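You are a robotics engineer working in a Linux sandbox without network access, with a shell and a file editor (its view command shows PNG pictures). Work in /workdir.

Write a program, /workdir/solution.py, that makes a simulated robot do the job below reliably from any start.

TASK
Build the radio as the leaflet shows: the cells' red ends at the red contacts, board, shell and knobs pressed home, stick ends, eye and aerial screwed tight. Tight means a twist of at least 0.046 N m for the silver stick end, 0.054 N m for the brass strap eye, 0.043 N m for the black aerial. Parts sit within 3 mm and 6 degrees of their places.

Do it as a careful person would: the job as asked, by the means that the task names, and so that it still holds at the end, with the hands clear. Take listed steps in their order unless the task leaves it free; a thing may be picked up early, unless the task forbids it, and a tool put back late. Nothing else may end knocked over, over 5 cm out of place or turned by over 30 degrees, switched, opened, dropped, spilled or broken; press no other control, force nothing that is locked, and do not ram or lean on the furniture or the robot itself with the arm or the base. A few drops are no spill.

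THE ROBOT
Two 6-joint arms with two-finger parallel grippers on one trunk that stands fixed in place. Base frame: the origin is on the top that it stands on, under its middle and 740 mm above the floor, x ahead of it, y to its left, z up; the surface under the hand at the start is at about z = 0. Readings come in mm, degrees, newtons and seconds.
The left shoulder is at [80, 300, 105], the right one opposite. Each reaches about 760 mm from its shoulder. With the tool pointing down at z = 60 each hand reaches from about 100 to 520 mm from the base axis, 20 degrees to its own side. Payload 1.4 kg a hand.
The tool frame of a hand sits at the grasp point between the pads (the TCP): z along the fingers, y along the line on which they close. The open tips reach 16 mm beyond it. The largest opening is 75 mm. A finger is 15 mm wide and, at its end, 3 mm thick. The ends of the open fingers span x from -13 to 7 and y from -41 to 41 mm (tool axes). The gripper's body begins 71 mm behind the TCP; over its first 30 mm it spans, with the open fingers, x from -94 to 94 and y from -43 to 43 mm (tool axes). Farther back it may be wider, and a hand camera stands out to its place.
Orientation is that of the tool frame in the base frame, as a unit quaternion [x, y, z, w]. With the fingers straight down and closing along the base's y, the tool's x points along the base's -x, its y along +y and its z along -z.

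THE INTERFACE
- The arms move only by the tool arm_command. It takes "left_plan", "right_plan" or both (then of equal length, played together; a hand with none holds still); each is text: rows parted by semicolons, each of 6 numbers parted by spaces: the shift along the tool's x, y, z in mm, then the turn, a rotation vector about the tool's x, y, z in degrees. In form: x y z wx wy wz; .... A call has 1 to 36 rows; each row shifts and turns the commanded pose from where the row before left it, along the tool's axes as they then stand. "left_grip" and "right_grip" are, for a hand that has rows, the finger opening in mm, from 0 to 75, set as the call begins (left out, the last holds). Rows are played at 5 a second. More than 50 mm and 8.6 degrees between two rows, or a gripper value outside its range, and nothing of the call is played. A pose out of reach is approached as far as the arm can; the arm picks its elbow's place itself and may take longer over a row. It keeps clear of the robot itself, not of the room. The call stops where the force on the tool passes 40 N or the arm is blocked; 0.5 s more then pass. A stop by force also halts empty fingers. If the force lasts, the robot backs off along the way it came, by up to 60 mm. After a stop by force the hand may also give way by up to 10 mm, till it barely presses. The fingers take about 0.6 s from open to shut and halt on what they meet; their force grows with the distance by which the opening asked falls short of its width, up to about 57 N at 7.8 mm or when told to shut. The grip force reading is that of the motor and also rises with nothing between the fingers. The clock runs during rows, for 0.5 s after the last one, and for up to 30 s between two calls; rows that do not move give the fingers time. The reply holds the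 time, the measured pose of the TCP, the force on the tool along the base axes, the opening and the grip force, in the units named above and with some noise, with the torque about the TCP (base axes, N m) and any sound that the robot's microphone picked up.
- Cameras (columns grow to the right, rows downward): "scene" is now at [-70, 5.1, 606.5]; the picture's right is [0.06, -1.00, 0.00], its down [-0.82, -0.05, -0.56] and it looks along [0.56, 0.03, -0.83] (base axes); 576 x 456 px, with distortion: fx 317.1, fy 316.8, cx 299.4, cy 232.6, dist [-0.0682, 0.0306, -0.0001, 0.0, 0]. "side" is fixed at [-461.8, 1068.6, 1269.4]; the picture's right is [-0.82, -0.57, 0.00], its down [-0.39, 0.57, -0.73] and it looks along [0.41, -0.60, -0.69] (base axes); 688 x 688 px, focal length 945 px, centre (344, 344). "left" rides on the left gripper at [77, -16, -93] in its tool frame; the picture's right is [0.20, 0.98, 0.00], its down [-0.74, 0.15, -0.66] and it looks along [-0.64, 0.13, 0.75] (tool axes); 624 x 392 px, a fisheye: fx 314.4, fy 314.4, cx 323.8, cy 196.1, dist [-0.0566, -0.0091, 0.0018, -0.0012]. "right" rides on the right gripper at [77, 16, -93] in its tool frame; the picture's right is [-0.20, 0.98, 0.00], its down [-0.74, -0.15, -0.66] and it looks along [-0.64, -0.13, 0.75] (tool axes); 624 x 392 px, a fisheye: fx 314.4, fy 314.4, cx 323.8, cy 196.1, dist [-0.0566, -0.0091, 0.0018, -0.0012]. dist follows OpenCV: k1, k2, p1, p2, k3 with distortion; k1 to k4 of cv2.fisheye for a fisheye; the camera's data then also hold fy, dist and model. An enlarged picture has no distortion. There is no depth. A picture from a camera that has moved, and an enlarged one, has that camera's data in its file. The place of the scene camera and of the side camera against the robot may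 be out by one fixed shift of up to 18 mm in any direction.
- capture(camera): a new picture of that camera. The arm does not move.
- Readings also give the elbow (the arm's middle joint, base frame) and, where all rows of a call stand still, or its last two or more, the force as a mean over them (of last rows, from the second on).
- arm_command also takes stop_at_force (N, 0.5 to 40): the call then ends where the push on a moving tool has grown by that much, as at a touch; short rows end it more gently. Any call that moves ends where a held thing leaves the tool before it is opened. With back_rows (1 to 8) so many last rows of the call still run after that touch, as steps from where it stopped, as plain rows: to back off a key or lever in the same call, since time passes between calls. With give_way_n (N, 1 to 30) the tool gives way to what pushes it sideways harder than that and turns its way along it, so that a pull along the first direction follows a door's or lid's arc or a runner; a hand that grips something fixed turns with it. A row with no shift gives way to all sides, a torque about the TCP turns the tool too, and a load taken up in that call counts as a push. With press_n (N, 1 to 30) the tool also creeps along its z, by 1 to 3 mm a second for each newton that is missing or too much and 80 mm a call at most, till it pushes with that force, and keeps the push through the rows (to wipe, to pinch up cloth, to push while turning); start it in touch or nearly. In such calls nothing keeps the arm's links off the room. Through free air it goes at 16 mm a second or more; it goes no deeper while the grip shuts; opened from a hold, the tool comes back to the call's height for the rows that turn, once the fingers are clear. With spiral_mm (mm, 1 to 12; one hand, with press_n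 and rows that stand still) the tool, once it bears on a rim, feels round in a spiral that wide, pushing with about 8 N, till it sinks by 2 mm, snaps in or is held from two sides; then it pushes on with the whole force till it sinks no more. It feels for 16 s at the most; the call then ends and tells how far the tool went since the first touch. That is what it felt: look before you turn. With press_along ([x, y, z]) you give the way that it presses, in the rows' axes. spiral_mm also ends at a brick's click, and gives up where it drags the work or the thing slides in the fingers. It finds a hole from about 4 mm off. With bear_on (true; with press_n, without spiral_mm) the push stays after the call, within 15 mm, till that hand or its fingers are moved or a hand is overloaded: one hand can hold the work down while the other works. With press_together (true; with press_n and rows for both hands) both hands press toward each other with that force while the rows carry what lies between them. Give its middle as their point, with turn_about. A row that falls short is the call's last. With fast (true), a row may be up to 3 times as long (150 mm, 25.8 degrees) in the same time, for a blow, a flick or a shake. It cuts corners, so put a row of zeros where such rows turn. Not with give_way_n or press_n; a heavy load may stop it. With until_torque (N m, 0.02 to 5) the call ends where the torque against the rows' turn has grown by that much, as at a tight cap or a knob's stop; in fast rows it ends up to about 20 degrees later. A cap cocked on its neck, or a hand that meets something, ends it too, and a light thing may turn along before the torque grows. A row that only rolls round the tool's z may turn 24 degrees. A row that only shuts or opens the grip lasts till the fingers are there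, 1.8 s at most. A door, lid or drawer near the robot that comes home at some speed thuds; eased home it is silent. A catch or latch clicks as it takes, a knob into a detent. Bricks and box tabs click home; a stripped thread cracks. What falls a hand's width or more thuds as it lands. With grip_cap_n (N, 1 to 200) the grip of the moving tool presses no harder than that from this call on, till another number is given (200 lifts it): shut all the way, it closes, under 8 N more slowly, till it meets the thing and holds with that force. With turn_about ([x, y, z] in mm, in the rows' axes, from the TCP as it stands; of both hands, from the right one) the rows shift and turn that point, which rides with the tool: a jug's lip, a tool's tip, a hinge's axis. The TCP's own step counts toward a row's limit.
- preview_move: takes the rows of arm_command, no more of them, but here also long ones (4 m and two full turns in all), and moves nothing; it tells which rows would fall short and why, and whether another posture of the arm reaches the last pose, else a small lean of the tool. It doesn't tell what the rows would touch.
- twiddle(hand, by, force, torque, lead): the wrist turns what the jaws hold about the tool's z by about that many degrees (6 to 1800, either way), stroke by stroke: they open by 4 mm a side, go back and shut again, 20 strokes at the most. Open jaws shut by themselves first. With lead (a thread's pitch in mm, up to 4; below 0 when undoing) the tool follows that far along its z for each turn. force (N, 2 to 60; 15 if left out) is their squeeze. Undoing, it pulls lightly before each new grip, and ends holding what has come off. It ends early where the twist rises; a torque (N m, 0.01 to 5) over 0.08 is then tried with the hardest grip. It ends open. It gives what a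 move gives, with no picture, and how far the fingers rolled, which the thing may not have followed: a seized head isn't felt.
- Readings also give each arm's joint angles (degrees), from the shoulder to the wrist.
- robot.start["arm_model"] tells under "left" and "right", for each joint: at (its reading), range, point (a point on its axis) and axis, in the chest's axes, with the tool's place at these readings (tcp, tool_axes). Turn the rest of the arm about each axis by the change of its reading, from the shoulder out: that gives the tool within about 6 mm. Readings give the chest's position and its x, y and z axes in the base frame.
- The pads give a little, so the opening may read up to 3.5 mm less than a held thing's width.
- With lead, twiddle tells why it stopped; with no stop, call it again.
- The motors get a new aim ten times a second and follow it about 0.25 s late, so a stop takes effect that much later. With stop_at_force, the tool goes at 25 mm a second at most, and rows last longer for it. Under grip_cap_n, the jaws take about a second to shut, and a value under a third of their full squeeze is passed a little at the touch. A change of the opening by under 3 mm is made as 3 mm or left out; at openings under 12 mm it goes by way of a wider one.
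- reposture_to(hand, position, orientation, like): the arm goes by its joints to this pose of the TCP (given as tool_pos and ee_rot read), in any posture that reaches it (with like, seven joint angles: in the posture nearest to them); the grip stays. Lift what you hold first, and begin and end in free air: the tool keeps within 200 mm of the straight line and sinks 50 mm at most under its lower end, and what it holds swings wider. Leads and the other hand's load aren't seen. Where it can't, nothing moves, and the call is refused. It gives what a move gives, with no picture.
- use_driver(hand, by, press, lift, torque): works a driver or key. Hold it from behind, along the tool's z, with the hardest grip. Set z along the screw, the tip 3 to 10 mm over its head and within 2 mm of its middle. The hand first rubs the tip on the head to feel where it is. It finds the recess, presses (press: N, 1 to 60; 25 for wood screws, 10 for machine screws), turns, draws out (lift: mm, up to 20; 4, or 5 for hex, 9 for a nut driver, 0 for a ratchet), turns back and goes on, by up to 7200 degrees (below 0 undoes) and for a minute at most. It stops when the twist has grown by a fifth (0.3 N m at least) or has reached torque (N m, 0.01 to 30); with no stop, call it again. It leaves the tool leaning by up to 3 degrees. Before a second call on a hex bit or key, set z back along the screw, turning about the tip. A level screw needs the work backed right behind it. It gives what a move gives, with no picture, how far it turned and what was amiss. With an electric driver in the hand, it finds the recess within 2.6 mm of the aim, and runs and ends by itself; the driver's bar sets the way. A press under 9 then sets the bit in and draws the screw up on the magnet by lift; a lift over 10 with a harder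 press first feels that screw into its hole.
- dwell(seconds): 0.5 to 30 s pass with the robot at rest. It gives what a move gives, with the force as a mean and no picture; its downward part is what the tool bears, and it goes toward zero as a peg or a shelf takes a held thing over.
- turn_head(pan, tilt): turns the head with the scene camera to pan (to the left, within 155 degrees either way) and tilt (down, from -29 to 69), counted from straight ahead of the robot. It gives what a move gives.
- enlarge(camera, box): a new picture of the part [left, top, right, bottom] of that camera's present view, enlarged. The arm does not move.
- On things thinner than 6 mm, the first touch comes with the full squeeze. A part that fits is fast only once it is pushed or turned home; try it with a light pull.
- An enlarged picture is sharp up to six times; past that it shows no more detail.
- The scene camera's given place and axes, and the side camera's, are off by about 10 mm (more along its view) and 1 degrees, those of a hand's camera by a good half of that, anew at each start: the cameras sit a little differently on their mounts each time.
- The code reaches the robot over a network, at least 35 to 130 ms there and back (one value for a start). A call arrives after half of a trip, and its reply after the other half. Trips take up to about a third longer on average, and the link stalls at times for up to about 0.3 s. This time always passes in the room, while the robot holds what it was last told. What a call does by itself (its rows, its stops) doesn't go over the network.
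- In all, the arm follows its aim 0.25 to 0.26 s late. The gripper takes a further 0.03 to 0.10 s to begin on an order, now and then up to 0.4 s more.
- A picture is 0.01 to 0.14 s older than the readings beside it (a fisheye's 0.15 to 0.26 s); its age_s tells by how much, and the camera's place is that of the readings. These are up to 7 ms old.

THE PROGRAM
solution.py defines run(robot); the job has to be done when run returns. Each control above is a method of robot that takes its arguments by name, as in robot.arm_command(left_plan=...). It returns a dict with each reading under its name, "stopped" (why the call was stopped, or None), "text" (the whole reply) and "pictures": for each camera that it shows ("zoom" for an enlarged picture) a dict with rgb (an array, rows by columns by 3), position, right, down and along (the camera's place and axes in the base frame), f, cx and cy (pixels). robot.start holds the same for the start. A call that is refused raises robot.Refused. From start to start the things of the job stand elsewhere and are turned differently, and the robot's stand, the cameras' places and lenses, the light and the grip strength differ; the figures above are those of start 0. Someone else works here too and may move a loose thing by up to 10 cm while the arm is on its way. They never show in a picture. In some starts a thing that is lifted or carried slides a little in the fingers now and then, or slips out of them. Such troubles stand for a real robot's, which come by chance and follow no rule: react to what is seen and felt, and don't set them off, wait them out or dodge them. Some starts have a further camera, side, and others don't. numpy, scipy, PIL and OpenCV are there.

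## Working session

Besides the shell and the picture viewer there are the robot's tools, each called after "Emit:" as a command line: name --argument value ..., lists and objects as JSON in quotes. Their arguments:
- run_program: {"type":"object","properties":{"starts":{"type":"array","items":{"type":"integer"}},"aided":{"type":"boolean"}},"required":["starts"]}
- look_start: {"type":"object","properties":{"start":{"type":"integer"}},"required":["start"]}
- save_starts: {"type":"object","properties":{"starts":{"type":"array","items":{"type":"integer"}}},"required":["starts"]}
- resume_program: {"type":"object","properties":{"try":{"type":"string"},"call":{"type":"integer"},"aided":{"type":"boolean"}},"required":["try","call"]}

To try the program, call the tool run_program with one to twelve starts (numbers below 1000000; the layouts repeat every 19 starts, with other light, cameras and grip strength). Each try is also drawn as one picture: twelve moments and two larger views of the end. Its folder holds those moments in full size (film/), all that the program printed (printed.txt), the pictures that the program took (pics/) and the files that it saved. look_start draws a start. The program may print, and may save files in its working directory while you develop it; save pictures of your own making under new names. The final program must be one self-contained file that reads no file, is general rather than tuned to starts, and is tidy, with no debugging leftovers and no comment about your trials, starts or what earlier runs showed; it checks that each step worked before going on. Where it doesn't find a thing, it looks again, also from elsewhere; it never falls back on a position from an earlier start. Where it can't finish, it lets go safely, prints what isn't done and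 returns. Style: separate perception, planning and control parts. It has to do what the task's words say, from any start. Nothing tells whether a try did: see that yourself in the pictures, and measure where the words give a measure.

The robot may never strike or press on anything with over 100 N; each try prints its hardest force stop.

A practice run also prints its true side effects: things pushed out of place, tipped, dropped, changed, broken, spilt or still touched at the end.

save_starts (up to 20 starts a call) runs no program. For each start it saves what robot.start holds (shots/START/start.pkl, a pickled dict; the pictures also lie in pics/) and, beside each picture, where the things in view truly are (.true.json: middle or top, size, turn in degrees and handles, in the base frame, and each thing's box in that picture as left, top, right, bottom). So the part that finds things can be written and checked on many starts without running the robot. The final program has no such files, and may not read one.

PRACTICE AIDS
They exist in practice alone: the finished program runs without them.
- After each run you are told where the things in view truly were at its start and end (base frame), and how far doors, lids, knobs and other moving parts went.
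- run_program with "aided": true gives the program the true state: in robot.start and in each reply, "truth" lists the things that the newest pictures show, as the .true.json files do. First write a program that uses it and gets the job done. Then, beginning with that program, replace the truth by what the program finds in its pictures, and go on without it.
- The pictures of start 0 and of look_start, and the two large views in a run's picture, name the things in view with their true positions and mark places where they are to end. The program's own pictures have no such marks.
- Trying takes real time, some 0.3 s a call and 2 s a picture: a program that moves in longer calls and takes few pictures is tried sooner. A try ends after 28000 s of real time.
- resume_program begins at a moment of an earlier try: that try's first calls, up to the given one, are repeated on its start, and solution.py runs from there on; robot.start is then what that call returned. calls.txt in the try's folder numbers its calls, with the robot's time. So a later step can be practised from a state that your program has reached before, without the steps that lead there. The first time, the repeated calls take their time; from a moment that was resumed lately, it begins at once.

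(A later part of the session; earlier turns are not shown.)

```bash
cd /workdir && cat src/k_plan.py; cat dev/harness.py dev/build.py dev/aid.py dev/x1.py dev/tr.sh dev/truth.py
```

```text
# ======================================================================
# Planning: room for the hand
# ======================================================================

TIP = 16.0  # how far the fingertips reach past the TCP
# The finger, from its tip back: z, x of its slanted edge, thickness, level of the margin that it needs.
FINGER = [(16, -6, 3, 0), (12, -9, 3.7, 0), (7, -13, 4.5, 0), (1, -18, 5.5, 1), (-9, -27, 7.2, 1), (-19, -35, 11, 2),
          (-30, -45, 15, 2), (-41, -61, 19.5, 2), (-52, -78, 25, 2), (-62, -94, 30, 3)]
# For ever wider margins: the room wanted under the fingertips and under the rest, and the cost of lacking it.
CROWDING = [(1.2, 3.0, np.inf), (1.7, 5.0, 4.0), (2.2, 8.0, 2.0), (2.2, 11.0, 0.7)]
LEAST_JOINT_MARGIN = 3.5


@functools.lru_cache(maxsize=256)
def hand_points(arm, narrowest, widest):
    """Points on the hand, in the tool's frame, while it opens from one width to another, and their margin levels."""
    rows = []
    for z, back, thickness, level in FINGER:
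        pitch = 4 + 4 * level + 4 * (level > 1)
        outer = widest / 2 + thickness
        for x in np.linspace(back, 7, int(np.ceil((7 - back) / pitch)) + 1):
            for y in np.linspace(narrowest / 2 + 1, outer, int(np.ceil((outer - narrowest / 2 - 1) / pitch)) + 1):
                rows += [(x, y, z, level), (x, -y, z, level)]
    rows += [(x, y, z, 3) for x in np.linspace(-94, 10, 6) for y in (-43, -15, 15, 43) for z in (-71, -105)]
    rows += [(x, arm.sign * y, z, 3) for x, z in [(35, -100), (62, -90), (78, -80), (94, -95)] for y in (3, 29)]
    rows += [(-44 + x, y, -145, 4) for x, y, _ in 35 * circle(6)]
    rows = np.array(rows)
    return rows[:, :3], rows[:, 3].astype(int)


def crowding(heights, tools, points, levels):
    """For each pose of the tool, a cost for how near its points come to other things; infinite if they touch."""
    world = points @ tools[:, :3, :3].swapaxes(1, 2) + tools[:, None, :3, 3]
    cost = np.zeros(len(tools))
    suspects = np.arange(len(tools))
    for wider, (under_tips, under_rest, price) in reversed(list(enumerate(CROWDING))):
        room = world[suspects, :, 2] - heights.height(world[suspects], levels + wider)
        suspects = suspects[(room < np.where(levels == 0, under_tips, under_rest)).any(axis=1)]
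        cost[suspects] += price
    return cost


def distance_to_line(points, a, b):
    along = np.clip(((points - a) * (b - a)).sum(axis=-1) / ((b - a) ** 2).sum(axis=-1), 0, 1)
    return norm(points - a - along[..., None] * (b - a))


def room_to_itself(arm, q):
    """Roughly how far the hand and wrist stay from the robot's own base, upper arm and mast."""
    (shoulder, elbow, wrist, palm), _, T = arm.chain(q)
    balls = [((T @ np.r_[centre, 1])[..., :3], radius) for centre, radius in
             [((0, 0, 0), 12), ((-42, 0, -63), 64), ((80, 18 * arm.sign, -95), 14)]] + [(palm, 40), (wrist, 56)]
    body = [(arm.base, arm.base + 90 * Z, 72), (shoulder, elbow, 40), (0 * Z, 28 * Z, 68), (90 * Z, 600 * Z - 80 * X, 22)]
    return np.min([distance_to_line(centre, a, b) - radius - girth for centre, radius in balls for a, b, girth in body], axis=0)


def strain(arm, q):
    """A cost for postures near the ends of the joints' ranges or near the robot itself; infinite if past them."""
    cost = np.full(len(q), np.inf)
    margin = joint_margin(q)
    fine = margin > LEAST_JOINT_MARGIN
    room = room_to_itself(arm, q[fine])
    cost[fine] = ((np.maximum(12 - margin[fine], 0) / 6) ** 2 + (np.maximum(45 - q[fine, 2], 0) / 12) ** 2
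                  + np.where(room > 0, np.maximum(25 - room, 0) / 4, np.inf))
    return cost


def links_touch(arm, q, heights):
    """For each posture: does the elbow, forearm or wrist come too near to anything?"""
    (_, elbow, wrist, palm), _, _ = arm.chain(q)
    centres = np.stack([elbow, (elbow + wrist) / 2, wrist, palm], axis=1)
    points = centres[:, :, None] + 43 * circle(8) - 35 * Z
    return (points[..., 2] < heights.height(points, 4)).any(axis=(1, 2))


# ======================================================================
# Planning: grasps, and the legs by which a part gets to its seat
# ======================================================================

HOVER = 45.0       # the hand looks at a part from so far back
LIFT = 22.0        # a held part is lifted and lowered straight over this height
TAKE_GAP = 5.0     # room between each finger and the part before they close
RELEASE_GAP = 2.5  # the same after they have let go
LEAN = 10.0        # a steeply held part is set down leaning by so much, and settles
LEG_COST = 14.0


@dataclass(eq=False)
class Grasp:
    T: np.ndarray  # the tool's pose in the part's frame
    width: float
    slant: float   # the angle between the fingers and the part's own down
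    cost: float


@dataclass
class Leg:
    """One carry of a part, from where it lies to a place on the table or to its seat."""
    arm: Arm
    grasp: Grasp
    take: np.ndarray  # the tool's poses at both ends
    put: np.ndarray
    last: bool
    cost: float


@functools.lru_cache(maxsize=None)
def grasps_of(kind):
    upright = [(0, 1), (0, 0.6), (15, 0.7), (30, 0.4)]
    steep = [(slant, share) for slant in (45, 52, 135, 142) for share in (0, 0.4)]
    lying = [(90, 1), (90, 0.6), (72, 0.6), (108, 0.6)]
    ways = lying + steep + [(58, 0.3), (122, 0.3)] if kind is CELL else upright
    if kind is not CELL and len(kind.rests) > 1:
        ways = ways + steep + lying + [(180, 0.6)]
    grasps = []
    for hold, (slant, share) in itertools.product(kind.holds, ways):
        across = X if hold.closing is None else np.array(hold.closing)
        for side, way in itertools.product((1, -1) if kind.spins == 1 else (1,), (1, -1) if slant % 180 else (1,)):
            along = turn(way * slant * across) @ -Z
            R = np.c_[np.cross(side * across, along), side * across, along]
            T = pose(hold.centre + (share * hold.depth - TIP) * along, R)
            grasps.append(Grasp(T, hold.width, slant, 2.5 * (1 - share) + hold.width / 50))
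    return grasps


def twins(kind, T):
    """The poses that are the same as T to the fingers."""
    if kind.spins or abs(T[2, 2]) > 0.8:
        count = kind.spins or 24
        return [T @ pose(R=rot_z(360 * k / count)) for k in range(count)]
    level = T @ pose(R=rot_z(90 + heading(T[2, :3])))
    return [level, level @ pose(R=rot_z(180))]


def leaned(tools, grasps, kind):
    """The tool's poses for setting down, turned toward upright where they are steep."""
    tools = tools.copy()
    if kind is not AERIAL:
        for k in np.flatnonzero(tools[:, 2, 2] > -np.cos(np.radians(40))):
            tools[k] = tools[k] @ leaning_step(kind, grasps[k], np.sign(tools[k, 2, 0]))
            tools[k, 2, 3] += np.sin(np.radians(LEAN)) * grasps[k].width / 2
    return tools


@functools.lru_cache(maxsize=None)
def leaning_step(kind, grasp, way):
    middle = pose(apply(inverse(grasp.T), kind.middle))
    return middle @ pose(R=rot_y(-way * LEAN)) @ inverse(middle)


class Access:
    """What it costs each arm to take or put a part at each of some places with each grasp."""

    def __init__(self, arms, kind, places, heights, purpose, barred):
        grasps = np.array(grasps_of(kind))
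        alike = [twins(kind, T) for T in places]
        owners = np.repeat(np.arange(len(places)), [len(group) for group in alike])
        tools = np.concatenate(alike)[:, None] @ np.array([grasp.T for grasp in grasps])
        steepest = {'take': 50, 'put': 60, 'seat': 21 if kind.fastening == 'set' else 17 if kind is AERIAL else 5}[purpose]
        twin, grasp = np.nonzero((tools[..., 2, 2] < -np.cos(np.radians(steepest))) & (np.abs(tools[..., 2, 1]) < 0.33))
        tools = leaned(tools[twin, grasp], grasps[grasp], kind) if purpose == 'put' else tools[twin, grasp]
        self.costs = np.full((len(places), len(arms), len(grasps)), np.inf)
        self.tools = np.zeros(self.costs.shape + (4, 4))
        for a, arm in enumerate(arms):
            costs = self._costs(kind, arm, tools, grasps[grasp], heights, purpose, barred)
            order = np.argsort(-costs)
            self.costs[owners[twin[order]], a, grasp[order]] = costs[order]
            self.tools[owners[twin[order]], a, grasp[order]] = tools[order]

    @staticmethod
    def _costs(kind, arm, tools, grasps, heights, purpose, barred):
        q = arm.backward(tools)
        tilt = np.degrees(np.arccos(np.clip(-tools[:, 2, 2], -1, 1)))
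        costs = strain(arm, q) + (tilt / (6 if purpose == 'seat' else 25)) ** 2 + 8 * np.abs(tools[:, 2, 1])
        costs += (q[:, 5] / 100) ** 2 * (4 if purpose == 'seat' and kind.fastening == 'screw' else 0.5)
        hovers = poses(tools[:, :3, 3] - HOVER * tools[:, :3, 2], tools[:, :3, :3])
        lifted = poses(tools[:, :3, 3] + (LIFT + kind.entry * (purpose == 'seat')) * Z, tools[:, :3, :3])
        costs += 0.5 * strain(arm, arm.backward(hovers)) + 0.5 * strain(arm, arm.backward(lifted))
        for other, T in barred:
            if other is arm:
                alike = np.einsum('nij,ij->n', tools[:, :3, :3], T[:3, :3]) > 1 + 2 * np.cos(np.radians(12))
                costs[alike & (norm(tools[:, :3, 3] - T[:3, 3]) < 12)] = np.inf
        costs[np.isnan(costs)] = np.inf
        for ends in (tools, hovers):
            fine = np.flatnonzero(costs < np.inf)
            costs[fine[links_touch(arm, arm.backward(ends[fine]), heights)]] = np.inf
        widths = np.array([grasp.width for grasp in grasps])
        raised = poses(tools[:, :3, 3] + kind.spare * Z * (purpose == 'seat'), tools[:, :3, :3])
        for width in set(widths):
            chosen = np.flatnonzero((widths == width) & (costs < np.inf))
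            points = hand_points(arm, width, width + 2 * (TAKE_GAP if purpose == 'take' else RELEASE_GAP))
            costs[chosen] += crowding(heights, raised[chosen], *points)
            chosen = chosen[costs[chosen] < np.inf]
            costs[chosen] += 0.5 * crowding(heights, hovers[chosen], *points)
        return costs


def free_spots(kind, bench, heights, count=26):
    """Level, empty spots on the mat and the table before it, spread over where the hands work best."""
    spots = np.array([(x, y, 0) for x in range(130, 480, 10) for y in range(-340, 480, 10)], float)
    spots[:, 2] = heights.floor(spots)
    flat = norm((kind.corners - kind.middle)[:, :2]).max() if kind in (AERIAL, FRONT) else kind.radius
    around = spots[:, None] + np.vstack([r * circle(int(r / 2) + 6) for r in np.linspace(0, flat + 4, int(flat / 8) + 2)])
    level = (heights.floor(around) > spots[:, 2:] - 0.5).all(axis=1) & (spots[:, 2] < MAT_TOP + 0.5)
    spots = spots[level & (heights.height(around, 3) < spots[:, 2:] + 0.5).all(axis=1)]
    openness = (heights.height(spots[:, None] + np.vstack([r * circle(12) for r in (30, 60, 90)]), 4) < 15).mean(axis=1)
    reach = np.sort([np.abs(norm(spots - arm.base) - 310) for arm in bench.arms], axis=0)
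    merit = 3 * openness - reach[0] / 100 - np.minimum(reach[1], 200) / 150 + (spots[:, 2] > 0)
    chosen = []
    while len(chosen) < count and np.isfinite(merit).any():
        chosen.append(spots[merit.argmax()])
        merit[norm(spots - chosen[-1]) < 42] = -np.inf
    return chosen


def resting_places(kind, T, spots):
    """Poses in which the part, now at pose T, could be set down on these spots."""
    natural = kind.rests[0]
    rests = [natural] if abs(T[2, :3] @ natural if kind is CELL else max(T[2, 2], 0)) > 0.8 or kind is CELL else kind.rests
    places = []
    for up in [up for up in rests if up[2] > -0.5 and (kind.spins or not up[1])]:
        period = 360 if up[2] < 0.5 else 360 / kind.spins if kind.spins else 20
        for yaw in np.arange(0, period, 20):
            R = rot_z(yaw) @ turn_onto(up, Z)
            low = ((kind.corners - kind.middle) @ R[2]).min()
            places += [pose(spot - low * Z - R @ kind.middle, R) for spot in spots]
    return places


def plan_leg(part, seat, bench, barred, near=None):
    """The first leg of the cheapest way to the seat, or None.

    barred lists (arm, tool pose) pairs to stay away from; near is such a pair for a hand that is already there.
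    """
    arms, kind, heights = bench.arms, part.kind, bench.heights(without=part)
    source = Access(arms, kind, [part.T], heights, 'take', barred)
    goal = Access(arms, kind, [seat], heights, 'seat', barred)
    grasp_costs = np.array([grasp.cost for grasp in grasps_of(kind)])
    first = source.costs[0] + grasp_costs
    if not part.sure:
        first += 6 * (np.abs(source.tools[0, ..., :3, 2] @ part.T[:3, 2]) < 0.5)
    if near:
        turned = 3 - np.einsum('gij,ij->g', source.tools[0, arms.index(near[0]), :, :3, :3], near[1][:3, :3])
        first[arms.index(near[0])] -= 2.5 * (turned < 0.06) + 1

    def leg(a, g, put, last, cost):
        return Leg(arms[a], grasps_of(kind)[g], source.tools[0, a, g], put, last, cost) if cost < np.inf else None

    totals = first + goal.costs[0]
    a, g = np.unravel_index(totals.argmin(), totals.shape)
    best = leg(a, g, goal.tools[0, a, g], True, totals[a, g])
    if totals[a, g] < LEG_COST + 2 + first.min() + goal.costs.min() or first.min() == np.inf:
        return best
    places = resting_places(kind, part.T, free_spots(kind, bench, heights))
    if not places:
        return best
    takes = Access(arms, kind, places, heights, 'take', barred).costs + grasp_costs
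    puts = Access(arms, kind, places, heights, 'put', barred)
    onward = goal.costs[0]
    for _ in range(3):
        from_place = LEG_COST + (takes + onward).min(axis=(1, 2))
        by_place = puts.costs + from_place[:, None, None]
        onward = np.minimum(goal.costs[0], by_place.min(axis=0))
    totals = first + by_place
    place, a, g = np.unravel_index(totals.argmin(), totals.shape)
    if best is None or totals[place, a, g] < best.cost:
        return leg(a, g, puts.tools[place, a, g], False, totals[place, a, g])
    return best


# ======================================================================
# Planning: paths
# ======================================================================

def between(a, b, pitch=3.0):
    """Postures from a to b, evenly in the joints."""
    return np.linspace(a, b, int(np.abs(b - a).max() / pitch) + 2)


def straight(A, B, pitch=8.0):
    """Poses of the tool on the straight way from A to B."""
    step = step_between(A, B)
    count = int(max(norm(step[:3]) / pitch, norm(step[3:]) / 4)) + 1
    return np.array([stepped(A, step * k / count) for k in range(count + 1)])


def rising(arm, T, height):
    """Postures that take the tool straight up from T, tilting outward only as far as the arm's reach asks."""
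    postures, tilts = [arm.backward(T)], np.arange(0, 70, 1.5)
    pitch_axis = rot_z(arm.sign * postures[0][0]) @ Y
    turns = np.array([turn(-tilt * pitch_axis) for tilt in tilts]) @ T[:3, :3]
    least = min(LEAST_JOINT_MARGIN, joint_margin(postures[0]) - 0.5)
    for z in np.arange(T[2, 3] + 10, height + 10, 10):
        q = arm.backward(poses(np.tile([*T[:2, 3], z], (len(turns), 1)), turns))
        fine = np.flatnonzero((joint_margin(q) >= least) & (q[:, 2] > min(30, postures[0][2])))
        if not len(fine):
            break
        postures.append(q[fine[0]])
        turns = turns[fine[0]:]
    return np.array(postures)


def plan_route(arm, start, goal, heights, opening, load=None):
    """Stretches of postures from one pose of the tool to another, no higher than is needed; None if there is no way.

    load holds points of a held part, in the tool's frame.
    """
    points, levels = hand_points(arm, round(opening), round(opening))
    if load is not None:
        points, levels = np.vstack([points, load]), np.r_[levels, np.ones(len(load), int)]
    at_ends = crowding(heights, np.array([start, goal]), points, levels).max()

    def cost_of(up, across, down):
        everything = np.vstack([up, across, down])
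        room = room_to_itself(arm, everything)
        if links_touch(arm, everything, heights).any() or room.min() < min(5, room[0] - 1, room[-1] - 1):
            return np.inf
        tools = arm.forward(across)
        away = np.minimum(norm(tools[:, :3, 3] - start[:3, 3]), norm(tools[:, :3, 3] - goal[:3, 3]))
        tools[:, 2, 3] -= np.clip(away / 3 - 2, 0, 8)
        far = crowding(heights, tools[away > 30], points, np.maximum(levels, 2)).max(initial=0)
        near = crowding(heights, tools[(away > 4) & (away <= 30)], points, levels).max(initial=0)
        return max(far, near - min(at_ends, 7))

    best = (np.inf, None)
    for via, height in itertools.product([None, (0, 95, 65, 90), (15, 70, 45, 90)], (0, 70, 90, 110, 130, 155, 185, 220)):
        up, down = rising(arm, start, height), rising(arm, goal, height)[::-1]
        halfway = (up[-1] + down[0]) / 2
        stops = [up[-1], np.r_[halfway[0], via, halfway[5]], down[0]] if via else [up[-1], down[0]]
        across = np.vstack([between(a, b, 1.5) for a, b in zip(stops, stops[1:])])
        cost = cost_of(up, across, down) + bool(via)
        if cost < best[0]:
            best = (cost, [stretch for stretch in (up, across, down) if len(stretch) > 1])
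        if best[0] <= bool(via):
            break
    return best[1]


def calibration_postures(arm, calibration, heights, count=300):
    """Clear postures of many kinds from which the hand's camera sees the whole back shell."""
    draws = np.random.default_rng(0).uniform([-30, -40, 45, 0, 45, -112], [110, 50, 140, 82, 135, 112], (60000, 6))
    tools = arm.forward(draws)
    sight = np.linalg.solve(tools, np.r_[calibration.radio[:3, 3], 1][:, None])[:, :3, 0] - calibration.mount(arm)[:3, 3]
    seen = ((unit(sight) @ unit([-0.3, -0.1 * arm.sign, 1]) > np.cos(np.radians(14))) & (norm(sight) > 210)
            & ((tools[:, :3, :3] @ unit(sight)[..., None])[:, 2, 0] < -0.5) & (norm(sight) < 430) & (tools[:, 2, 3] > 135))
    q = draws[seen]
    q = q[(strain(arm, q) < 2) & ~links_touch(arm, q, heights)]
    points, levels = hand_points(arm, 75, 75)
    lowered = arm.forward(q) - 105 * np.outer(np.eye(4)[2], np.eye(4)[3])
    return q[crowding(heights, lowered, points, levels + 3) < np.inf][:count]


# ---------------- development harness ----------------
import pickle, time, os, traceback
np.set_printoptions(precision=2, suppress=True, linewidth=200)
TRACE = open('trace.txt', 'w'); STATE = dict(n=0, pics=0, t0=time.time(), depth=0, builder=None, truth=None, t=0)
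def note(*a):
    print(f'[{STATE["n"]:4d} {STATE["t"]:6.1f}]' + ' ' * STATE['depth'], *a, file=TRACE, flush=True)
SKIP = ('t:', 'left_', 'right_', 'chest', 'head pan', 'left joints allow', 'right joints allow')
def slim(d): return {**d, 'pictures': {k: {**v, 'rgb': np.zeros(v['rgb'].shape[:2] + (0,), np.uint8)} for k, v in d['pictures'].items()}}
class Spy:
    def __init__(s, r): s.r = r; s.start = pickle.loads(START) if 'START' in G else r.start; pickle.dump(slim(s.start), open('start.pkl', 'wb')); s.Refused = r.Refused; STATE['truth'] = r.start.get('truth')
    def __getattr__(s, name):
        def f(**k):
            STATE['n'] += 1
            try: r = getattr(s.r, name)(**k)
            except s.r.Refused as e: note('REFUSED', name, e); raise
            STATE['t'] = r.get('t', STATE['t'])
            if r.get('truth'): STATE['truth'] = r['truth']
            if name in ('enlarge', 'capture'): STATE['data'] = r['pictures']; return r
            h = k.get('hand') or ('left' if 'left_plan' in k else 'right')
            extra = ' | '.join(l for l in r['text'].split('\n') if not l.startswith(SKIP))
            opts = {a: (round(v, 1) if isinstance(v, float) else v) for a, v in k.items() if not a.endswith('plan') and a != 'press_along'}
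            if name == 'preview_move' or h + '_tool_pos' not in r: note(' .', name, extra); return r
            b = STATE['builder']; p = pose(r[h + '_tool_pos'], Rotation.from_quat(r[h + '_ee_rot']).as_matrix())
            T = p
            if b: hd = list(b.rig.hands.values())[h == 'right']; q = hd.ideal.backward(p); T = hd.arm.forward(q + hd.arm.sag(q))
            note(' .', h[0], name[:7], k.get(h + '_plan', ';').count(';') + 1, opts or '', T[:3, 3], 'F', r[h + '_force'], 'w', r[h + '_width'], r[h + '_gripper_force'], r['stopped'] or '', extra)
            return r
        return f
def shot(pic, items, text, hiders=()):
    STATE['pics'] += 1; im = np.clip(255 * (pic.rgb / 255.) ** (1 / 1.3), 0, 255).astype(np.uint8)
    for k, (sh, T) in enumerate(items):
        for p in Outline(pic, sh, T, hiders, limit=2000).pixels:
            cv2.circle(im, tuple(np.round(p * 16).astype(int)), 9, [(255, 0, 255), (0, 255, 255), (255, 255, 0)][k % 3], -1, cv2.LINE_AA, 4)
    for c, w in (((0, 0, 0), 4), ((255, 255, 0), 1)): cv2.putText(im, f'{STATE["n"]} {text}', (3, 20), 0, .7, c, w)
    os.makedirs('look', exist_ok=True); cv2.imwrite(f'look/{STATE["n"]:04d}_{STATE["pics"]:03d}.jpg', im[..., ::-1])
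def keep(tag, pic, **more):
    os.makedirs('keep', exist_ok=True)
    d = dict(tag=tag, jpg=cv2.imencode('.jpg', pic.rgb, [1, 97])[1], f=pic.f, centre=pic.centre, T=pic.T, tool=getattr(pic, 'tool', None), read=getattr(pic, 'read', None), truth=STATE['truth'], n=STATE['n'], **more)
    b = STATE['builder']
    if b and b.bench: d.update(radio=b.bench.radio, parts=[(p.kind.name, p.T, p.seat) for p in b.bench.parts], widths=[h.width for h in b.rig.hands.values()])
    pickle.dump(d, open(f'keep/{STATE["n"]:04d}_{tag}.pkl', 'wb'))
def after(owner, name):
    def deco(g):
        f = owner[name] if isinstance(owner, dict) else getattr(owner, name)
        def w(*a, **k):
            r = f(*a, **k); g(r, *a, **k); return r
        owner.__setitem__(name, w) if isinstance(owner, dict) else setattr(owner, name, w)
    return deco
def traced(cls, name):
    f = getattr(cls, name)
    def w(s, *a, **k):
        note(name, *[x.kind.name if isinstance(x, Part) else x.name if isinstance(x, Kind) else x for x in a if isinstance(x, (Part, Kind, int))]); STATE['depth'] += 1
        try: return f(s, *a, **k)
        except Setback as e: note('SETBACK', name, e); raise
        finally: STATE['depth'] -= 1
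    setattr(cls, name, w)
def off_truth(kind, T):
    c = apply(STATE.get('to_true', np.eye(4)) @ T, kind.middle); d = [c - t['centre'] for t in STATE['truth'] or [] if kind.name in t['name']]
    return min(d, key=norm).round(1) if d else None
G = globals()
exec(HOOKS)
_run = run
def run(robot):
    _init = Builder.__init__
    def init(s, r): _init(s, r); STATE['builder'] = s
    Builder.__init__ = init
    try: (G.get('dev_run') or _run)(Spy(robot))
    except Exception: note(traceback.format_exc()); print(traceback.format_exc()[-700:])
    print('real', round(time.time() - STATE['t0']), 'cpu', round(time.process_time()))
import sys,glob
s=''.join(open(f).read() for f in sorted(glob.glob('/workdir/src/*.py')))
if sys.argv[1]!='final':
    args=sys.argv[2:]
    for a in [a for a in args if a.endswith('.pkl')]:
        s+='\nSAVED = '+repr(open(a,'rb').read())+'\nSTART = '+repr(open(a.split('state/')[0]+'start.pkl','rb').read())+'\n'
    hooks=''.join(open(f'/workdir/dev/{f}.py').read()+'\n' for f in ['truth']+[a for a in args if not a.endswith('.pkl')]+['hooks'])
    s+='\nHOOKS = '+repr(hooks)+'\n'+open('/workdir/dev/harness.py').read()
open('/workdir/solution.py','w').write(s); compile(s,'solution.py','exec'); print(s.count('\n'),'lines')
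def _survey(b):
    for h in b.rig.hands.values(): b.park(h)
    b.rig.call('capture',camera='scene'); tr=STATE['truth']
    if 'to_true' not in STATE:
        t=bench_from_truth(tr); note('true radio',t.radio[:3,3],'est',b.bench.radio[:3,3]); STATE['to_true']=t.radio@inverse(b.bench.radio)
    for t in tr:
        K=[k for k in LEAFLET_ORDER if k.name in t['name']][0]; T=inverse(STATE['to_true'])@truth_pose(K,t); ps=[p for p in b.bench.parts if p.kind is K]
        if any(p.T is not None and norm(apply(p.T,K.middle)-apply(T,K.middle))<12 for p in ps): continue
        for p in ps:
            if p.T is None: p.T=T; p.sure=False; break
Builder.survey=_survey
def dev_run(robot):
    b=Builder(robot)
    if G.get('SAVED'): restore(b)
    else:
        for hand in b.rig.hands.values(): b.park(hand)
        b.find_bench()
        for arm in b.rig.hands: b.calibrate(arm)
        b.survey()
    for kind in LEAFLET_ORDER:
        for seat in range(len(kind.seats)):
            for attempt in range(3):
                if any(p.kind is kind and p.seat==seat for p in b.bench.parts): break
                store(b)
                try: build_in(b,kind,seat)
                except Setback as e:
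                    print(STATE['n'],kind.name,e)
                    if b.load: return
                    b.survey()
#!/bin/bash
# tr.sh RUNDIR FROM TO [all]
awk -v a=$2 -v b=$3 '{n=substr($0,2,4)+0} n>=a && n<=b' runs/$1/trace.txt | grep -v "\] *park$" | { if [ -z "$4" ]; then grep -v " \. . arm_com [0-9]*  \[[^]]*\] F \[[^]]*\] w [0-9.]* [-0-9.]* *$" | grep -v "{'[a-z]*_grip': [0-9.]*} \[[^]]*\] F \[[^]]*\] w [0-9.]* [-0-9.]* *$"; else cat; fi; } | sed 's/np.float64//; s/array//; s/  */ /g' | cut -c1-${W:-230}
def layout_truth(s):
    import json,glob
    T={}
    for f in sorted(glob.glob(f'/workdir/shots/{s}/pics/*.true.json')):
        d=json.load(open(f)); d=d if isinstance(d,list) else d.get('things',d)
        for t in d: T[(t['name'],tuple(t['centre']))]=t
    return list(T.values())
def truth_pose(K,t):
    yaw,tilt=t['yaw'],t['tilt']
    if K is CELL: R=rot_z(yaw)@rot_y(90)
    else: R=rot_z(yaw)@rot_y(tilt if tilt>30 else 0)
    T=pose(np.array(t['centre'])-R@K.middle,R); low=apply(T,K.corners)[:,2].min()
    return shifted(T,-min(low,0)*Z)
def bench_from_truth(tr):
    a=[t for t in tr if 'aerial' in t['name']][0]['centre']; b=Bench([Arm(s,np.array(Calibration.USUAL_ERRORS)) for s in ('left','right')],pose([a[0]-140,a[1]+150,8.],rot_z(-90)))
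    for t in tr:
        K=[k for k in LEAFLET_ORDER if k.name in t['name']][0]; p=[p for p in b.parts if p.kind is K and p.T is None][0]; p.T=truth_pose(K,t)
    return b
```

```bash
cd /workdir && cat dev/hooks.py dev/lib.py dev/show.py; grep -m3 "stops so far" runs/018_start2/trace.txt
```

```text
for _n in ('park','find_bench','calibrate','line_up','take','set_down','insert','aim','survey','press_home','screw','recover'):
    if hasattr(Builder,_n): traced(Builder,_n)
@after(G,'find_radio')
def _(r,pic,guess,*a): note('radio fit',round(r.support,2),step_between(guess,r.T)); shot(pic,[(BACK,r.T)],f'radio {r.support:.2f}',pic.hiders); keep('radio',pic,fit=(r.T,r.support,r.information))
@after(G,'find_fingers')
def _(r,pics,ws):
    for f,p,w in zip(r,pics,ws): note('fingers',w,round(f.support,2),step_between(np.eye(4),f.T)); shot(p,[(finger_shape(w),f.T)],f'fingers {f.support:.2f}'); keep(f'fingers{int(w)}',p,fit=(f.T,f.support,f.information),w=w)
@after(Builder,'calibrate')
def _(r,b,arm,*a):
    c=b.rig.calibration; note('cal',c.values[c._places(arm)].ravel(),'radio',c.radio[:3,3],round(heading(c.radio[:,0]),2))
    note('resid',np.array([step_between(c._expected(a,rd),seen) for a,rd,seen,_ in c.views if a is arm and rd is not None]).std(0))
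    pickle.dump(dict(mounts=[c.stated_mounts[a] for a in c.arms],rough=c.rough_radio,values=c.values,views=[(c.arms.index(v[0]),)+v[1:4] for v in c.views],scene=b.scene_from_radio),open('cal.pkl','wb'))
_pic=Hand.picture
def _p(s,*a):
    STATE['pic']=_pic(s,*a); return STATE['pic']
Hand.picture=_p
_look=Builder.look_at
def _l(b,hand,part,*a):
    T0=part.T
    try: return _look(b,hand,part,*a)
    finally:
        pic=STATE['pic']; K=part.kind; keep('look',pic,kind=K.name,T0=T0,T1=part.T)
        if part.T is None: shot(pic,[(K.shape,T0)],'LOST',pic.hiders)
        else:
            f=fit_shape([pic],K.shape,part.T,belief(part.T,.01,.01),[pic.hiders],(1,)); s=judge(pic,K,f,pic.hiders).score
            note('saw',K.name,round(s,2),apply(part.T,K.middle).round(1),'up',part.T[2,:3],'vs truth',off_truth(K,part.T)); shot(pic,[(K.shape,part.T)],f'look {s:.2f}',pic.hiders)
Builder.look_at=_l
@after(G,'fit_held')
def _(r,pic,K,T,tool,hiders):
    note('held',K.name,round(r.score,2),'moved',tool[:3,:3].T@(apply(r.T,K.middle)-apply(T,K.middle)),step_between(T,r.T)[3:],'vs truth',off_truth(K,r.T)); shot(pic,[(K.shape,r.T)],f'held {r.score:.2f}',hiders); keep('held',pic,kind=K.name,T0=T,T1=r.T)
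@after(Builder,'sight_radio')
def _(r,b,pic,point):
    note('radio seen off by',apply(r@inverse(b.bench.radio),point)-point,step_between(b.bench.radio,r)[3:]); STATE['radio']=r
@after(Builder,'check')
def _(r,b,hand,part):
    note('check',part.kind.name,r,'seat vs truth',off_truth(part.kind,part.T)); pic=STATE['pic']; T=STATE['radio']@inverse(b.bench.radio)@part.T
    shot(pic,[(part.kind.shape,T)],'check',pic.hiders); keep('check',pic,kind=part.kind.name,T1=T)
@after(G,'plan_leg')
def _(r,part,*a):
    note('leg',r and f'{r.arm.side} slant {r.grasp.slant} last {r.last} cost {r.cost:.1f} take {r.take[:3,3].round()} put {r.put[:3,3].round()} q {r.arm.backward(r.take).round()}')

def store(b):
    os.makedirs('state',exist_ok=True); c=b.rig.calibration
    d=dict(mounts=list(c.stated_mounts.values()),rough=c.rough_radio,values=c.values,cov=c.covariance,views=[(c.arms.index(v[0]),)+v[1:] for v in c.views],scene=b.scene_from_radio,radio=b.bench.radio,
           parts=[(p.T,p.seat,p.sure) for p in b.bench.parts],parked=[h.parked for h in b.rig.hands.values()],to_true=STATE.get('to_true'),n=STATE['n'],readings={k:v for k,v in b.rig.readings.items() if k not in('pictures','truth')},
           leaflet=b.bench.leaflet[1],lenses=[h.lens.__dict__ for h in b.rig.hands.values()]+[b.rig.scene_lens.__dict__],cam=b.rig.scene_camera)
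    pickle.dump(d,open(f'state/{STATE["n"]:04d}.pkl','wb'))
def restore(b):
    d=pickle.loads(SAVED); c=b.rig.calibration; c.stated_mounts=dict(zip(c.arms,d['mounts'])); c.rough_radio=d['rough']; c._adopt(d['values']); c.covariance=d['cov']; c.views=[(c.arms[v[0]],)+v[1:] for v in d['views']]
    b.scene_from_radio=d['scene']; b.bench=Bench(c.arms,d['radio']); b.rig.readings=d['readings']; STATE['n']=d['n']; b.rig.scene_camera=d['cam']
    if d['to_true'] is not None: STATE['to_true']=d['to_true']
    for p,v in zip(b.bench.parts,d['parts']): p.T,p.seat,p.sure=v
    for h,v in zip(b.rig.hands.values(),d['parked']): h.parked=v
import glob,sys,os
sys.path.insert(0,'/workdir/dev')
for _f in sorted(glob.glob('/workdir/src/*.py')): exec(compile(open(_f).read(),_f,'exec'))
from show import load,tile
np.set_printoptions(precision=2,suppress=True,linewidth=170)
def overlay(pic,items,gain=1.4,up=1,hiders=()):
    im=np.clip(255*(pic.rgb/255.)**(1/gain),0,255).astype(np.uint8)
    if up!=1: im=cv2.resize(im,None,fx=up,fy=up,interpolation=cv2.INTER_CUBIC)
    for k,(sh,T) in enumerate(items):
        o=Outline(pic,sh,T,hiders,limit=9000)
        for p in o.pixels: cv2.circle(im,tuple(np.round(((p+.5)*up-.5)*16).astype(int)),10,[(255,0,255),(0,255,255),(255,255,0),(255,0,0)][k%4],-1,cv2.LINE_AA,4)
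    return im
def rectify(pic,T,z,half=(100,90),res=8,centre=(0,0)):
    u=np.arange(-half[0]*res,half[0]*res)/res+centre[0]; v=-np.arange(-half[1]*res,half[1]*res)/res+centre[1]
    U,V=np.meshgrid(u,v); px=pic.project(apply(T,np.stack([U,V,U*0+z],-1)))
    return pic.sample(pic.rgb,px)
def grid(im,half,res,centre=(0,0),step=10,gain=1.5):
    im=np.clip(255*(im/255.)**(1/gain),0,255).astype(np.uint8); o=im.copy()
    for a in range(-200,201,step):
        x=int((a-centre[0]+half[0])*res); y=int((half[1]-a+centre[1])*res)
        cv2.line(o,(x,0),(x,9999),(255,255,0),1); cv2.line(o,(0,y),(9999,y),(255,255,0),1)
    o=cv2.addWeighted(im,.75,o,.25,0)
    for a in range(-200,201,step):
        x=int((a-centre[0]+half[0])*res); y=int((half[1]-a+centre[1])*res)
        cv2.putText(o,str(a),(x+1,12),0,.4,(255,255,255)); cv2.putText(o,str(a),(1,y-2),0,.4,(255,255,255))
    return o
def bundle(pics,poses,model,p,free,hiders=None,group=None,reaches=(2,1.5,1,.7,.5),sig=1.0,prior=None,verbose=True,args=None,priors=None,exp=None):
    """joint fit of shape parameters and one pose per picture"""
    p=dict(p); p0=dict(p); poses=list(poses); n=len(free); exp=exp or list(poses); args=args or [()]*len(pics); group=group or list(range(len(pics)))
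    for reach in reaches:
        M={a:(model(p,*a),[model({**p,k:p[k]+1e-3},*a) for k in free]) for a in set(args)}
        outs=[]; S=[]
        for i,pic in enumerate(pics):
            sh,pert=M[args[i]]; T=poses[group[i]]; o=Outline(pic,sh,T,hiders[i] if hiders else (),limit=3000).search(reach); eye=apply(inverse(T),pic.eye); outs.append(o)
            base=sh.edges_from(eye)[0]; D=[]
            for q in pert:
                e=q.edges_from(eye)[0]; D.append((e-base)[o.chosen]/1e-3 if e.shape==base.shape else 0*o.points)
            S.append(np.array(D))
        dp=np.zeros(n); P0=[o.points.copy() for o in outs]
        for spread in reach*np.array([.5,.35,.25,.2,.15,.15]):
            N=n+6*len(poses); H=np.zeros((N,N)); g=np.zeros(N)
            H[:n,:n]=np.eye(n)/sig**2; g[:n]=-(np.array([p[k]-p0[k] for k in free])+dp)/sig**2
            for i,o in enumerate(outs):
                Si=S[i]; o.points=P0[i]+np.tensordot(dp,Si,1); i=group[i]; m,J=o.misses(poses[i]); v=o.votes(m,spread); v/=v.sum(1,keepdims=True)+.25; v*=(o.spacing/5/o.blur(max(spread/2,.12))**2)[:,None]
                JJ=np.c_[np.einsum('knj,nj->nk',Si,J[:,:3]),J]; ix=np.r_[np.arange(n),n+6*i+np.arange(6)]
                H[np.ix_(ix,ix)]+=(JJ.T*v.sum(1))@JJ; g[ix]+=JJ.T@(v*m).sum(1)
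                Pr=(priors[i] if priors else belief(exp[i],*(prior or (8,4))))/group.count(i); H[np.ix_(ix[n:],ix[n:])]+=Pr; g[ix[n:]]-=Pr@step_between(exp[i],poses[i])
            d=np.linalg.solve(H,g); dp+=d[:n]; poses=[stepped(T,d[n+6*i:n+6*i+6]) for i,T in enumerate(poses)]
        for k,v in zip(free,dp): p[k]+=v
    sd=np.sqrt(np.diag(np.linalg.inv(H)))[:n]
    if verbose:
        print('  '.join(f'{k}={p[k]:.2f}({s:.2f})' for k,s in zip(free,sd)))
        print('support',np.array([o.votes(o.misses(T)[0],.25).max(1).mean() for o,T in zip(outs,[poses[g] for g in group])]))
    return p,poses
def kind_named(name): return [k for k in LEAFLET_ORDER if k.name in name][0]
def crop(pic,items,size=300,gain=1.4,pad=.58,centre=None,r=None,hiders=()):
    if centre is None:
        px=pic.project(apply(items[0][1],items[0][0].corners())); c=(px.min(0)+px.max(0))/2; r=np.ptp(px,axis=0).max()*pad
    else: c=pic.project(centre); r=r*pic.scale(centre)
    k=size/2/r; im=np.clip(255*(pic.rgb/255.)**(1/gain),0,255).astype(np.uint8)
    out=cv2.warpAffine(im,np.array([[k,0,size/2-k*c[0]],[0,k,size/2-k*c[1]]]),(size,size),flags=cv2.INTER_CUBIC)
    for j,(sh,T) in enumerate(items):
        o=Outline(pic,sh,T,hiders,limit=9000)
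        for p in (o.pixels-c)*k+size/2: cv2.circle(out,tuple(np.round(p*16).astype(int)),7,[(255,0,255),(0,255,255),(255,255,0)][j%3],-1,cv2.LINE_AA,4)
    return out
def label(im,text):
    for i,t in enumerate(text.split('\n')): cv2.putText(im,t,(2,12+13*i),0,.42,(0,0,0),3); cv2.putText(im,t,(2,12+13*i),0,.42,(255,255,0))
    return im

import pickle
def kept(path):
    d=pickle.load(open(path,'rb')); rgb=cv2.imdecode(d['jpg'],1); pic=Picture(dict(rgb=rgb,f=d['f'],cx=d['centre'][0],cy=d['centre'][1]),d['T']); pic.tool=d['tool']; pic.read=d['read']; d['pic']=pic
    return d
import pickle,cv2,numpy as np,sys,glob
def folder(run,start=None): return glob.glob(f'/workdir/runs/{int(run):03d}_start{"*" if start is None else start}')[0]
def load(run,start=None):
    return {e['tag']:e for e in pickle.load(open(folder(run,start)+'/log.pkl','rb'))}
def tile(ims,cols,out='/workdir/tmp/a.png',size=None,gain=1.0):
    ims=[np.clip(255*(i/255.)**(1/gain),0,255).astype(np.uint8) for i in ims]
    if size: ims=[cv2.resize(i,None,fx=size/max(i.shape[:2]),fy=size/max(i.shape[:2]),interpolation=cv2.INTER_AREA) for i in ims]
    H=max(i.shape[0] for i in ims); W=max(i.shape[1] for i in ims); rows=-(-len(ims)//cols)
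    o=np.zeros((rows*H,cols*W,3),np.uint8)
    for k,i in enumerate(ims): o[k//cols*H:k//cols*H+i.shape[0],k%cols*W:k%cols*W+i.shape[1]]=i
    cv2.imwrite(out,o[...,::-1])
[  82  184.0]   . l arm_com 1 {'left_grip': 29.0} [272.69 136.    35.08] F [-1.7, 1.0, 5.3] w 29.2 0.0 stopped in row 1 (left hand): the force on the tool passed its limit at 40 N (the readings are from after the stop); the commanded pose is now the measured one stops so far: 1, the hardest at 40 N | stopped in row 1 (left hand): the force on the tool passed its limit at 40 N (the readings are from after the stop); the commanded pose is now the measured one
[  83  185.8]   . l arm_com 6  [271.67 136.73  76.46] F [-0.1, 0.6, -1.4] w 29.2 0.0  stops so far: 1, the hardest at 40 N
[  85  192.5]   . l arm_com 20 {'left_grip': 42.0} [196.21  21.65  70.39] F [-0.1, 0.4, 0.9] w 42.2 0.0  stops so far: 1, the hardest at 40 N
```

```bash
cd /workdir && python - <<'E'
import re
s=open('dev/harness.py').read()
s=s.replace("SKIP = ('t:',","SKIP = ('stops so far', 'stopped in row', 't:',")
open('dev/harness.py','w').write(s)
s=open('dev/tr.sh').read()
s=s.replace("runs/$1/trace.txt |","runs/$1/trace.txt | sed -E 's/ ?\\|? ?stops so far: [0-9]+, the hardest at [0-9]+ N//; s/\\(the readings are from after the stop\\); the commanded pose is now the measured one//g; s/\\| stopped in row.*//' |")
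open('dev/tr.sh','w').write(s)
E
W=200 dev/tr.sh 018_start2 55 135
```

```text
[ 56 136.4] . r arm_com 1 {'grip_cap_n': 30.0, 'right_grip': 0.0} [ 245.13 -127.45 27.82] F [1.9, 3.0, 2.7] w 23.1 26.4 
[ 57 137.8] set_down
[ 59 140.3] held main board 0.67 moved [-0.95 0.07 -0.14] [0.38 0.08 0.05] vs truth [-0. 0.4 -0.2]
[ 63 146.6] line_up main board 0
[ 63 146.6] leg left slant 0 last True cost 3.6 take [228. -90. 29.] put [273. 137. 38.] q [60. 41. 71. 69. 90. 67.]
[ 66 157.5] saw main board 0.7 [229.9 -90.3 14.2] up [-0. -0.01 1. ] vs truth [ 0.4 0.2 -0.8]
[ 66 157.5] leg left slant 0 last True cost 0.8 take [227. -91. 28.] put [273. 137. 38.] q [60. 41. 71. 69. 90. 67.]
[ 66 157.5] take main board
[ 71 166.0] . l arm_com 1 {'grip_cap_n': 30.0, 'left_grip': 0.0} [227.16 -90.93 27.97] F [0.0, -0.2, 0.4] w 23.1 26.6 
[ 72 167.4] insert 0
[ 72 167.4] aim 0
[ 74 170.7] held main board 0.64 moved [ 0.14 0.13 -0.23] [ 0.55 -0.14 0.1 ] vs truth [ 0.2 0.1 -0.5]
[ 74 170.7] radio seen off by [ 0.33 -0.14 -0.27] [-0.09 -0.06 0.02]
[ 76 172.8] held main board 0.52 moved [ 0.09 0.01 -0.18] [0.18 0.07 0.04] vs truth [ 0.3 -1.3 -1.2]
[ 76 172.8] radio seen off by [-0.17 -0.85 -0.29] [-0.09 -0.04 -0.15]
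[ 80 180.2] . l arm_com 5 {'stop_at_force': 8} [273.55 136.35 38.57] F [0.6, 0.2, 4.6] w 23.1 26.8 
[ 80 180.2] gap 1.2 [0.5 0.15]
[ 81 182.8] . l arm_com 10 {'press_n': 25} [270.9 137.18 34.6 ] F [2.9, 0.4, 27.0] w 23.1 26.9 heard: snap
[ 82 184.0] . l arm_com 1 {'left_grip': 29.0} [272.69 136. 35.08] F [-1.7, 1.0, 5.3] w 29.2 0.0 stopped in row 1 (left hand): the force on the tool passed its limit at 40 N 
[ 84 185.8] radio seen off by [-0.68 -1. -0.1 ] [-0.09 -0.07 -0.15]
[ 84 185.8] check main board (([ 0.07, -0.15, -0.07, -0.03, -0.05, 0.22]), (0.8649514990018672)) seat vs truth [0. 0. 0.]
[ 84 185.8] line_up cell 0
[ 84 185.8] leg left slant 122 last False cost 24.3 take [195. -4. 30.] put [353. 377. 29.] q [ 60. 3. 127. 23. 75. -29.]
[ 86 192.5] saw cell 0.83 [194.2 -13.3 16.5] up [ 1. -0. -0.] vs truth [-0.8 -1.1 -0.5]
[ 86 192.5] leg left slant 122 last False cost 20.8 take [194. -6. 29.] put [353. 377. 29.] q [ 61. 3. 127. 23. 75. -29.]
[ 86 192.5] take cell
[ 90 200.3] . l arm_com 1 {'grip_cap_n': 30.0, 'left_grip': 0.0} [195.82 -5.33 28.13] F [-0.3, 1.0, 1.0] w 16.7 27.7
[ 91 201.7] set_down
[ 93 207.5] held cell 0.34 moved [-2.14 0.33 -0.45] [-0.37 0.69 0. ] vs truth [ 0.5 0.6 -0.5]
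[ 97 213.9] line_up cell 0
[ 97 213.9] leg left slant 90 last True cost 2.2 take [361. 382. 31.] put [202. 180. 36.] q [-16. 24. 99. 60. 91. 1.]
[ 99 216.2] saw cell 0.89 [360.7 380.4 14.6] up [ 1. -0. -0.02] vs truth [-0.4 0.9 -2.4]
[ 99 216.2] leg left slant 90 last True cost -1.3 take [361. 380. 28.] put [202. 180. 36.] q [-15. 24. 99. 60. 91. 2.]
[ 99 216.2] take cell
[ 103 222.7] . l arm_com 1 {'grip_cap_n': 30.0, 'left_grip': 0.0} [361.19 380.33 26.86] F [0.9, 0.8, 0.6] w 17.0 27.4
[ 104 224.0] insert 0
[ 104 224.0] aim 0
[ 106 229.1] held cell 0.57 moved [-0.61 0.37 -0.79] [0.28 0.55 0. ] vs truth [ 0. -0.6 -1.7]
[ 106 229.1] radio seen off by [-0.33 -0.1 -0.15] [-0.02 -0.06 -0.08]
[ 108 231.2] held cell 0.59 moved [ 0.15 0. -0.26] [ 0.07 0.02 -0. ] vs truth [ 0.6 -0.7 -0.8]
[ 108 231.2] radio seen off by [-0.2 -0.18 -0.07] [ 0.03 -0.03 -0.1 ]
[ 113 240.9] . l arm_com 6 {'stop_at_force': 8} [202.21 179.6 37.28] F [-2.1, 0.3, 3.6] w 17.0 27.5
[ 113 240.9] gap -0.4 [ 1.22 -0.17]
[ 116 243.7] radio seen off by [-0.4 0.21 0.14] [-0.18 0.02 -0.11]
[ 116 243.7] check cell (([ 0.53, 0.34, -0.19, -0.09, -1.49, -0.01]), (0.5481947342831686)) seat vs truth [ 1. -1. -5.5]
[ 116 243.7] line_up cell 1
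[ 116 243.7] leg left slant 90 last True cost 8.2 take [245. -13. 31.] put [201. 96. 36.] q [ 61. 33. 85. 64. 90. -32.]
[ 118 246.3] saw cell 0.85 [244.2 -12.6 15. ] up [-1. -0. -0.01] vs truth [-0.8 -0.1 -2. ]
[ 118 246.3] leg left slant 90 last True cost -1.3 take [244. -13. 29.] put [201. 96. 36.] q [ 62. 33. 84. 65. 90. -32.]
[ 118 246.3] take cell
[ 122 253.0] . l arm_com 1 {'grip_cap_n': 30.0, 'left_grip': 0.0} [244.67 -12.56 27.82] F [1.5, -1.2, 2.6] w 17.0 26.9
[ 123 254.4] insert 1
[ 123 254.4] aim 1
[ 125 256.4] held cell 0.55 moved [-2.17 0.17 -1.25] [ 0.4 -0.37 -0. ] vs truth [ 0.8 0. -0.4]
[ 125 256.4] radio seen off by [0.03 0.19 0.27] [-0.09 -0.01 0.04]
[ 127 258.6] held cell 0.53 moved [ 0.05 0.02 -0.06] [-0.03 -0.01 0. ] vs truth [ 1.2 -0.3 -0.8]
[ 127 258.6] radio seen off by [0.41 0.29 0.19] [-0.14 0.01 0.08]
[ 131 266.2] . l arm_com 7 {'stop_at_force': 8} [201.16 97.43 38.21] F [0.0, -0.2, 4.6] w 17.0 26.4
[ 131 266.2] gap 0.1 [ 0.04 -0.4 ]
[ 134 269.0] radio seen off by [-0.45 -0.17 0.63] [-0.17 0.09 -0.06]
[ 134 269.0] check cell (([-0.27, -0.14, -0.26, 0.34, 2.12, 0.01]), (0.5079278996339509)) seat vs truth [ 1. -1. -5.5]
[ 134 269.0] line_up radio module 0
[ 134 269.0] leg right slant 15 last True cost 14.6 take [ 176. -228. 37.] put [316. 134. 41.] q [ 33. -33. 146. 56. 101. 57.]
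```

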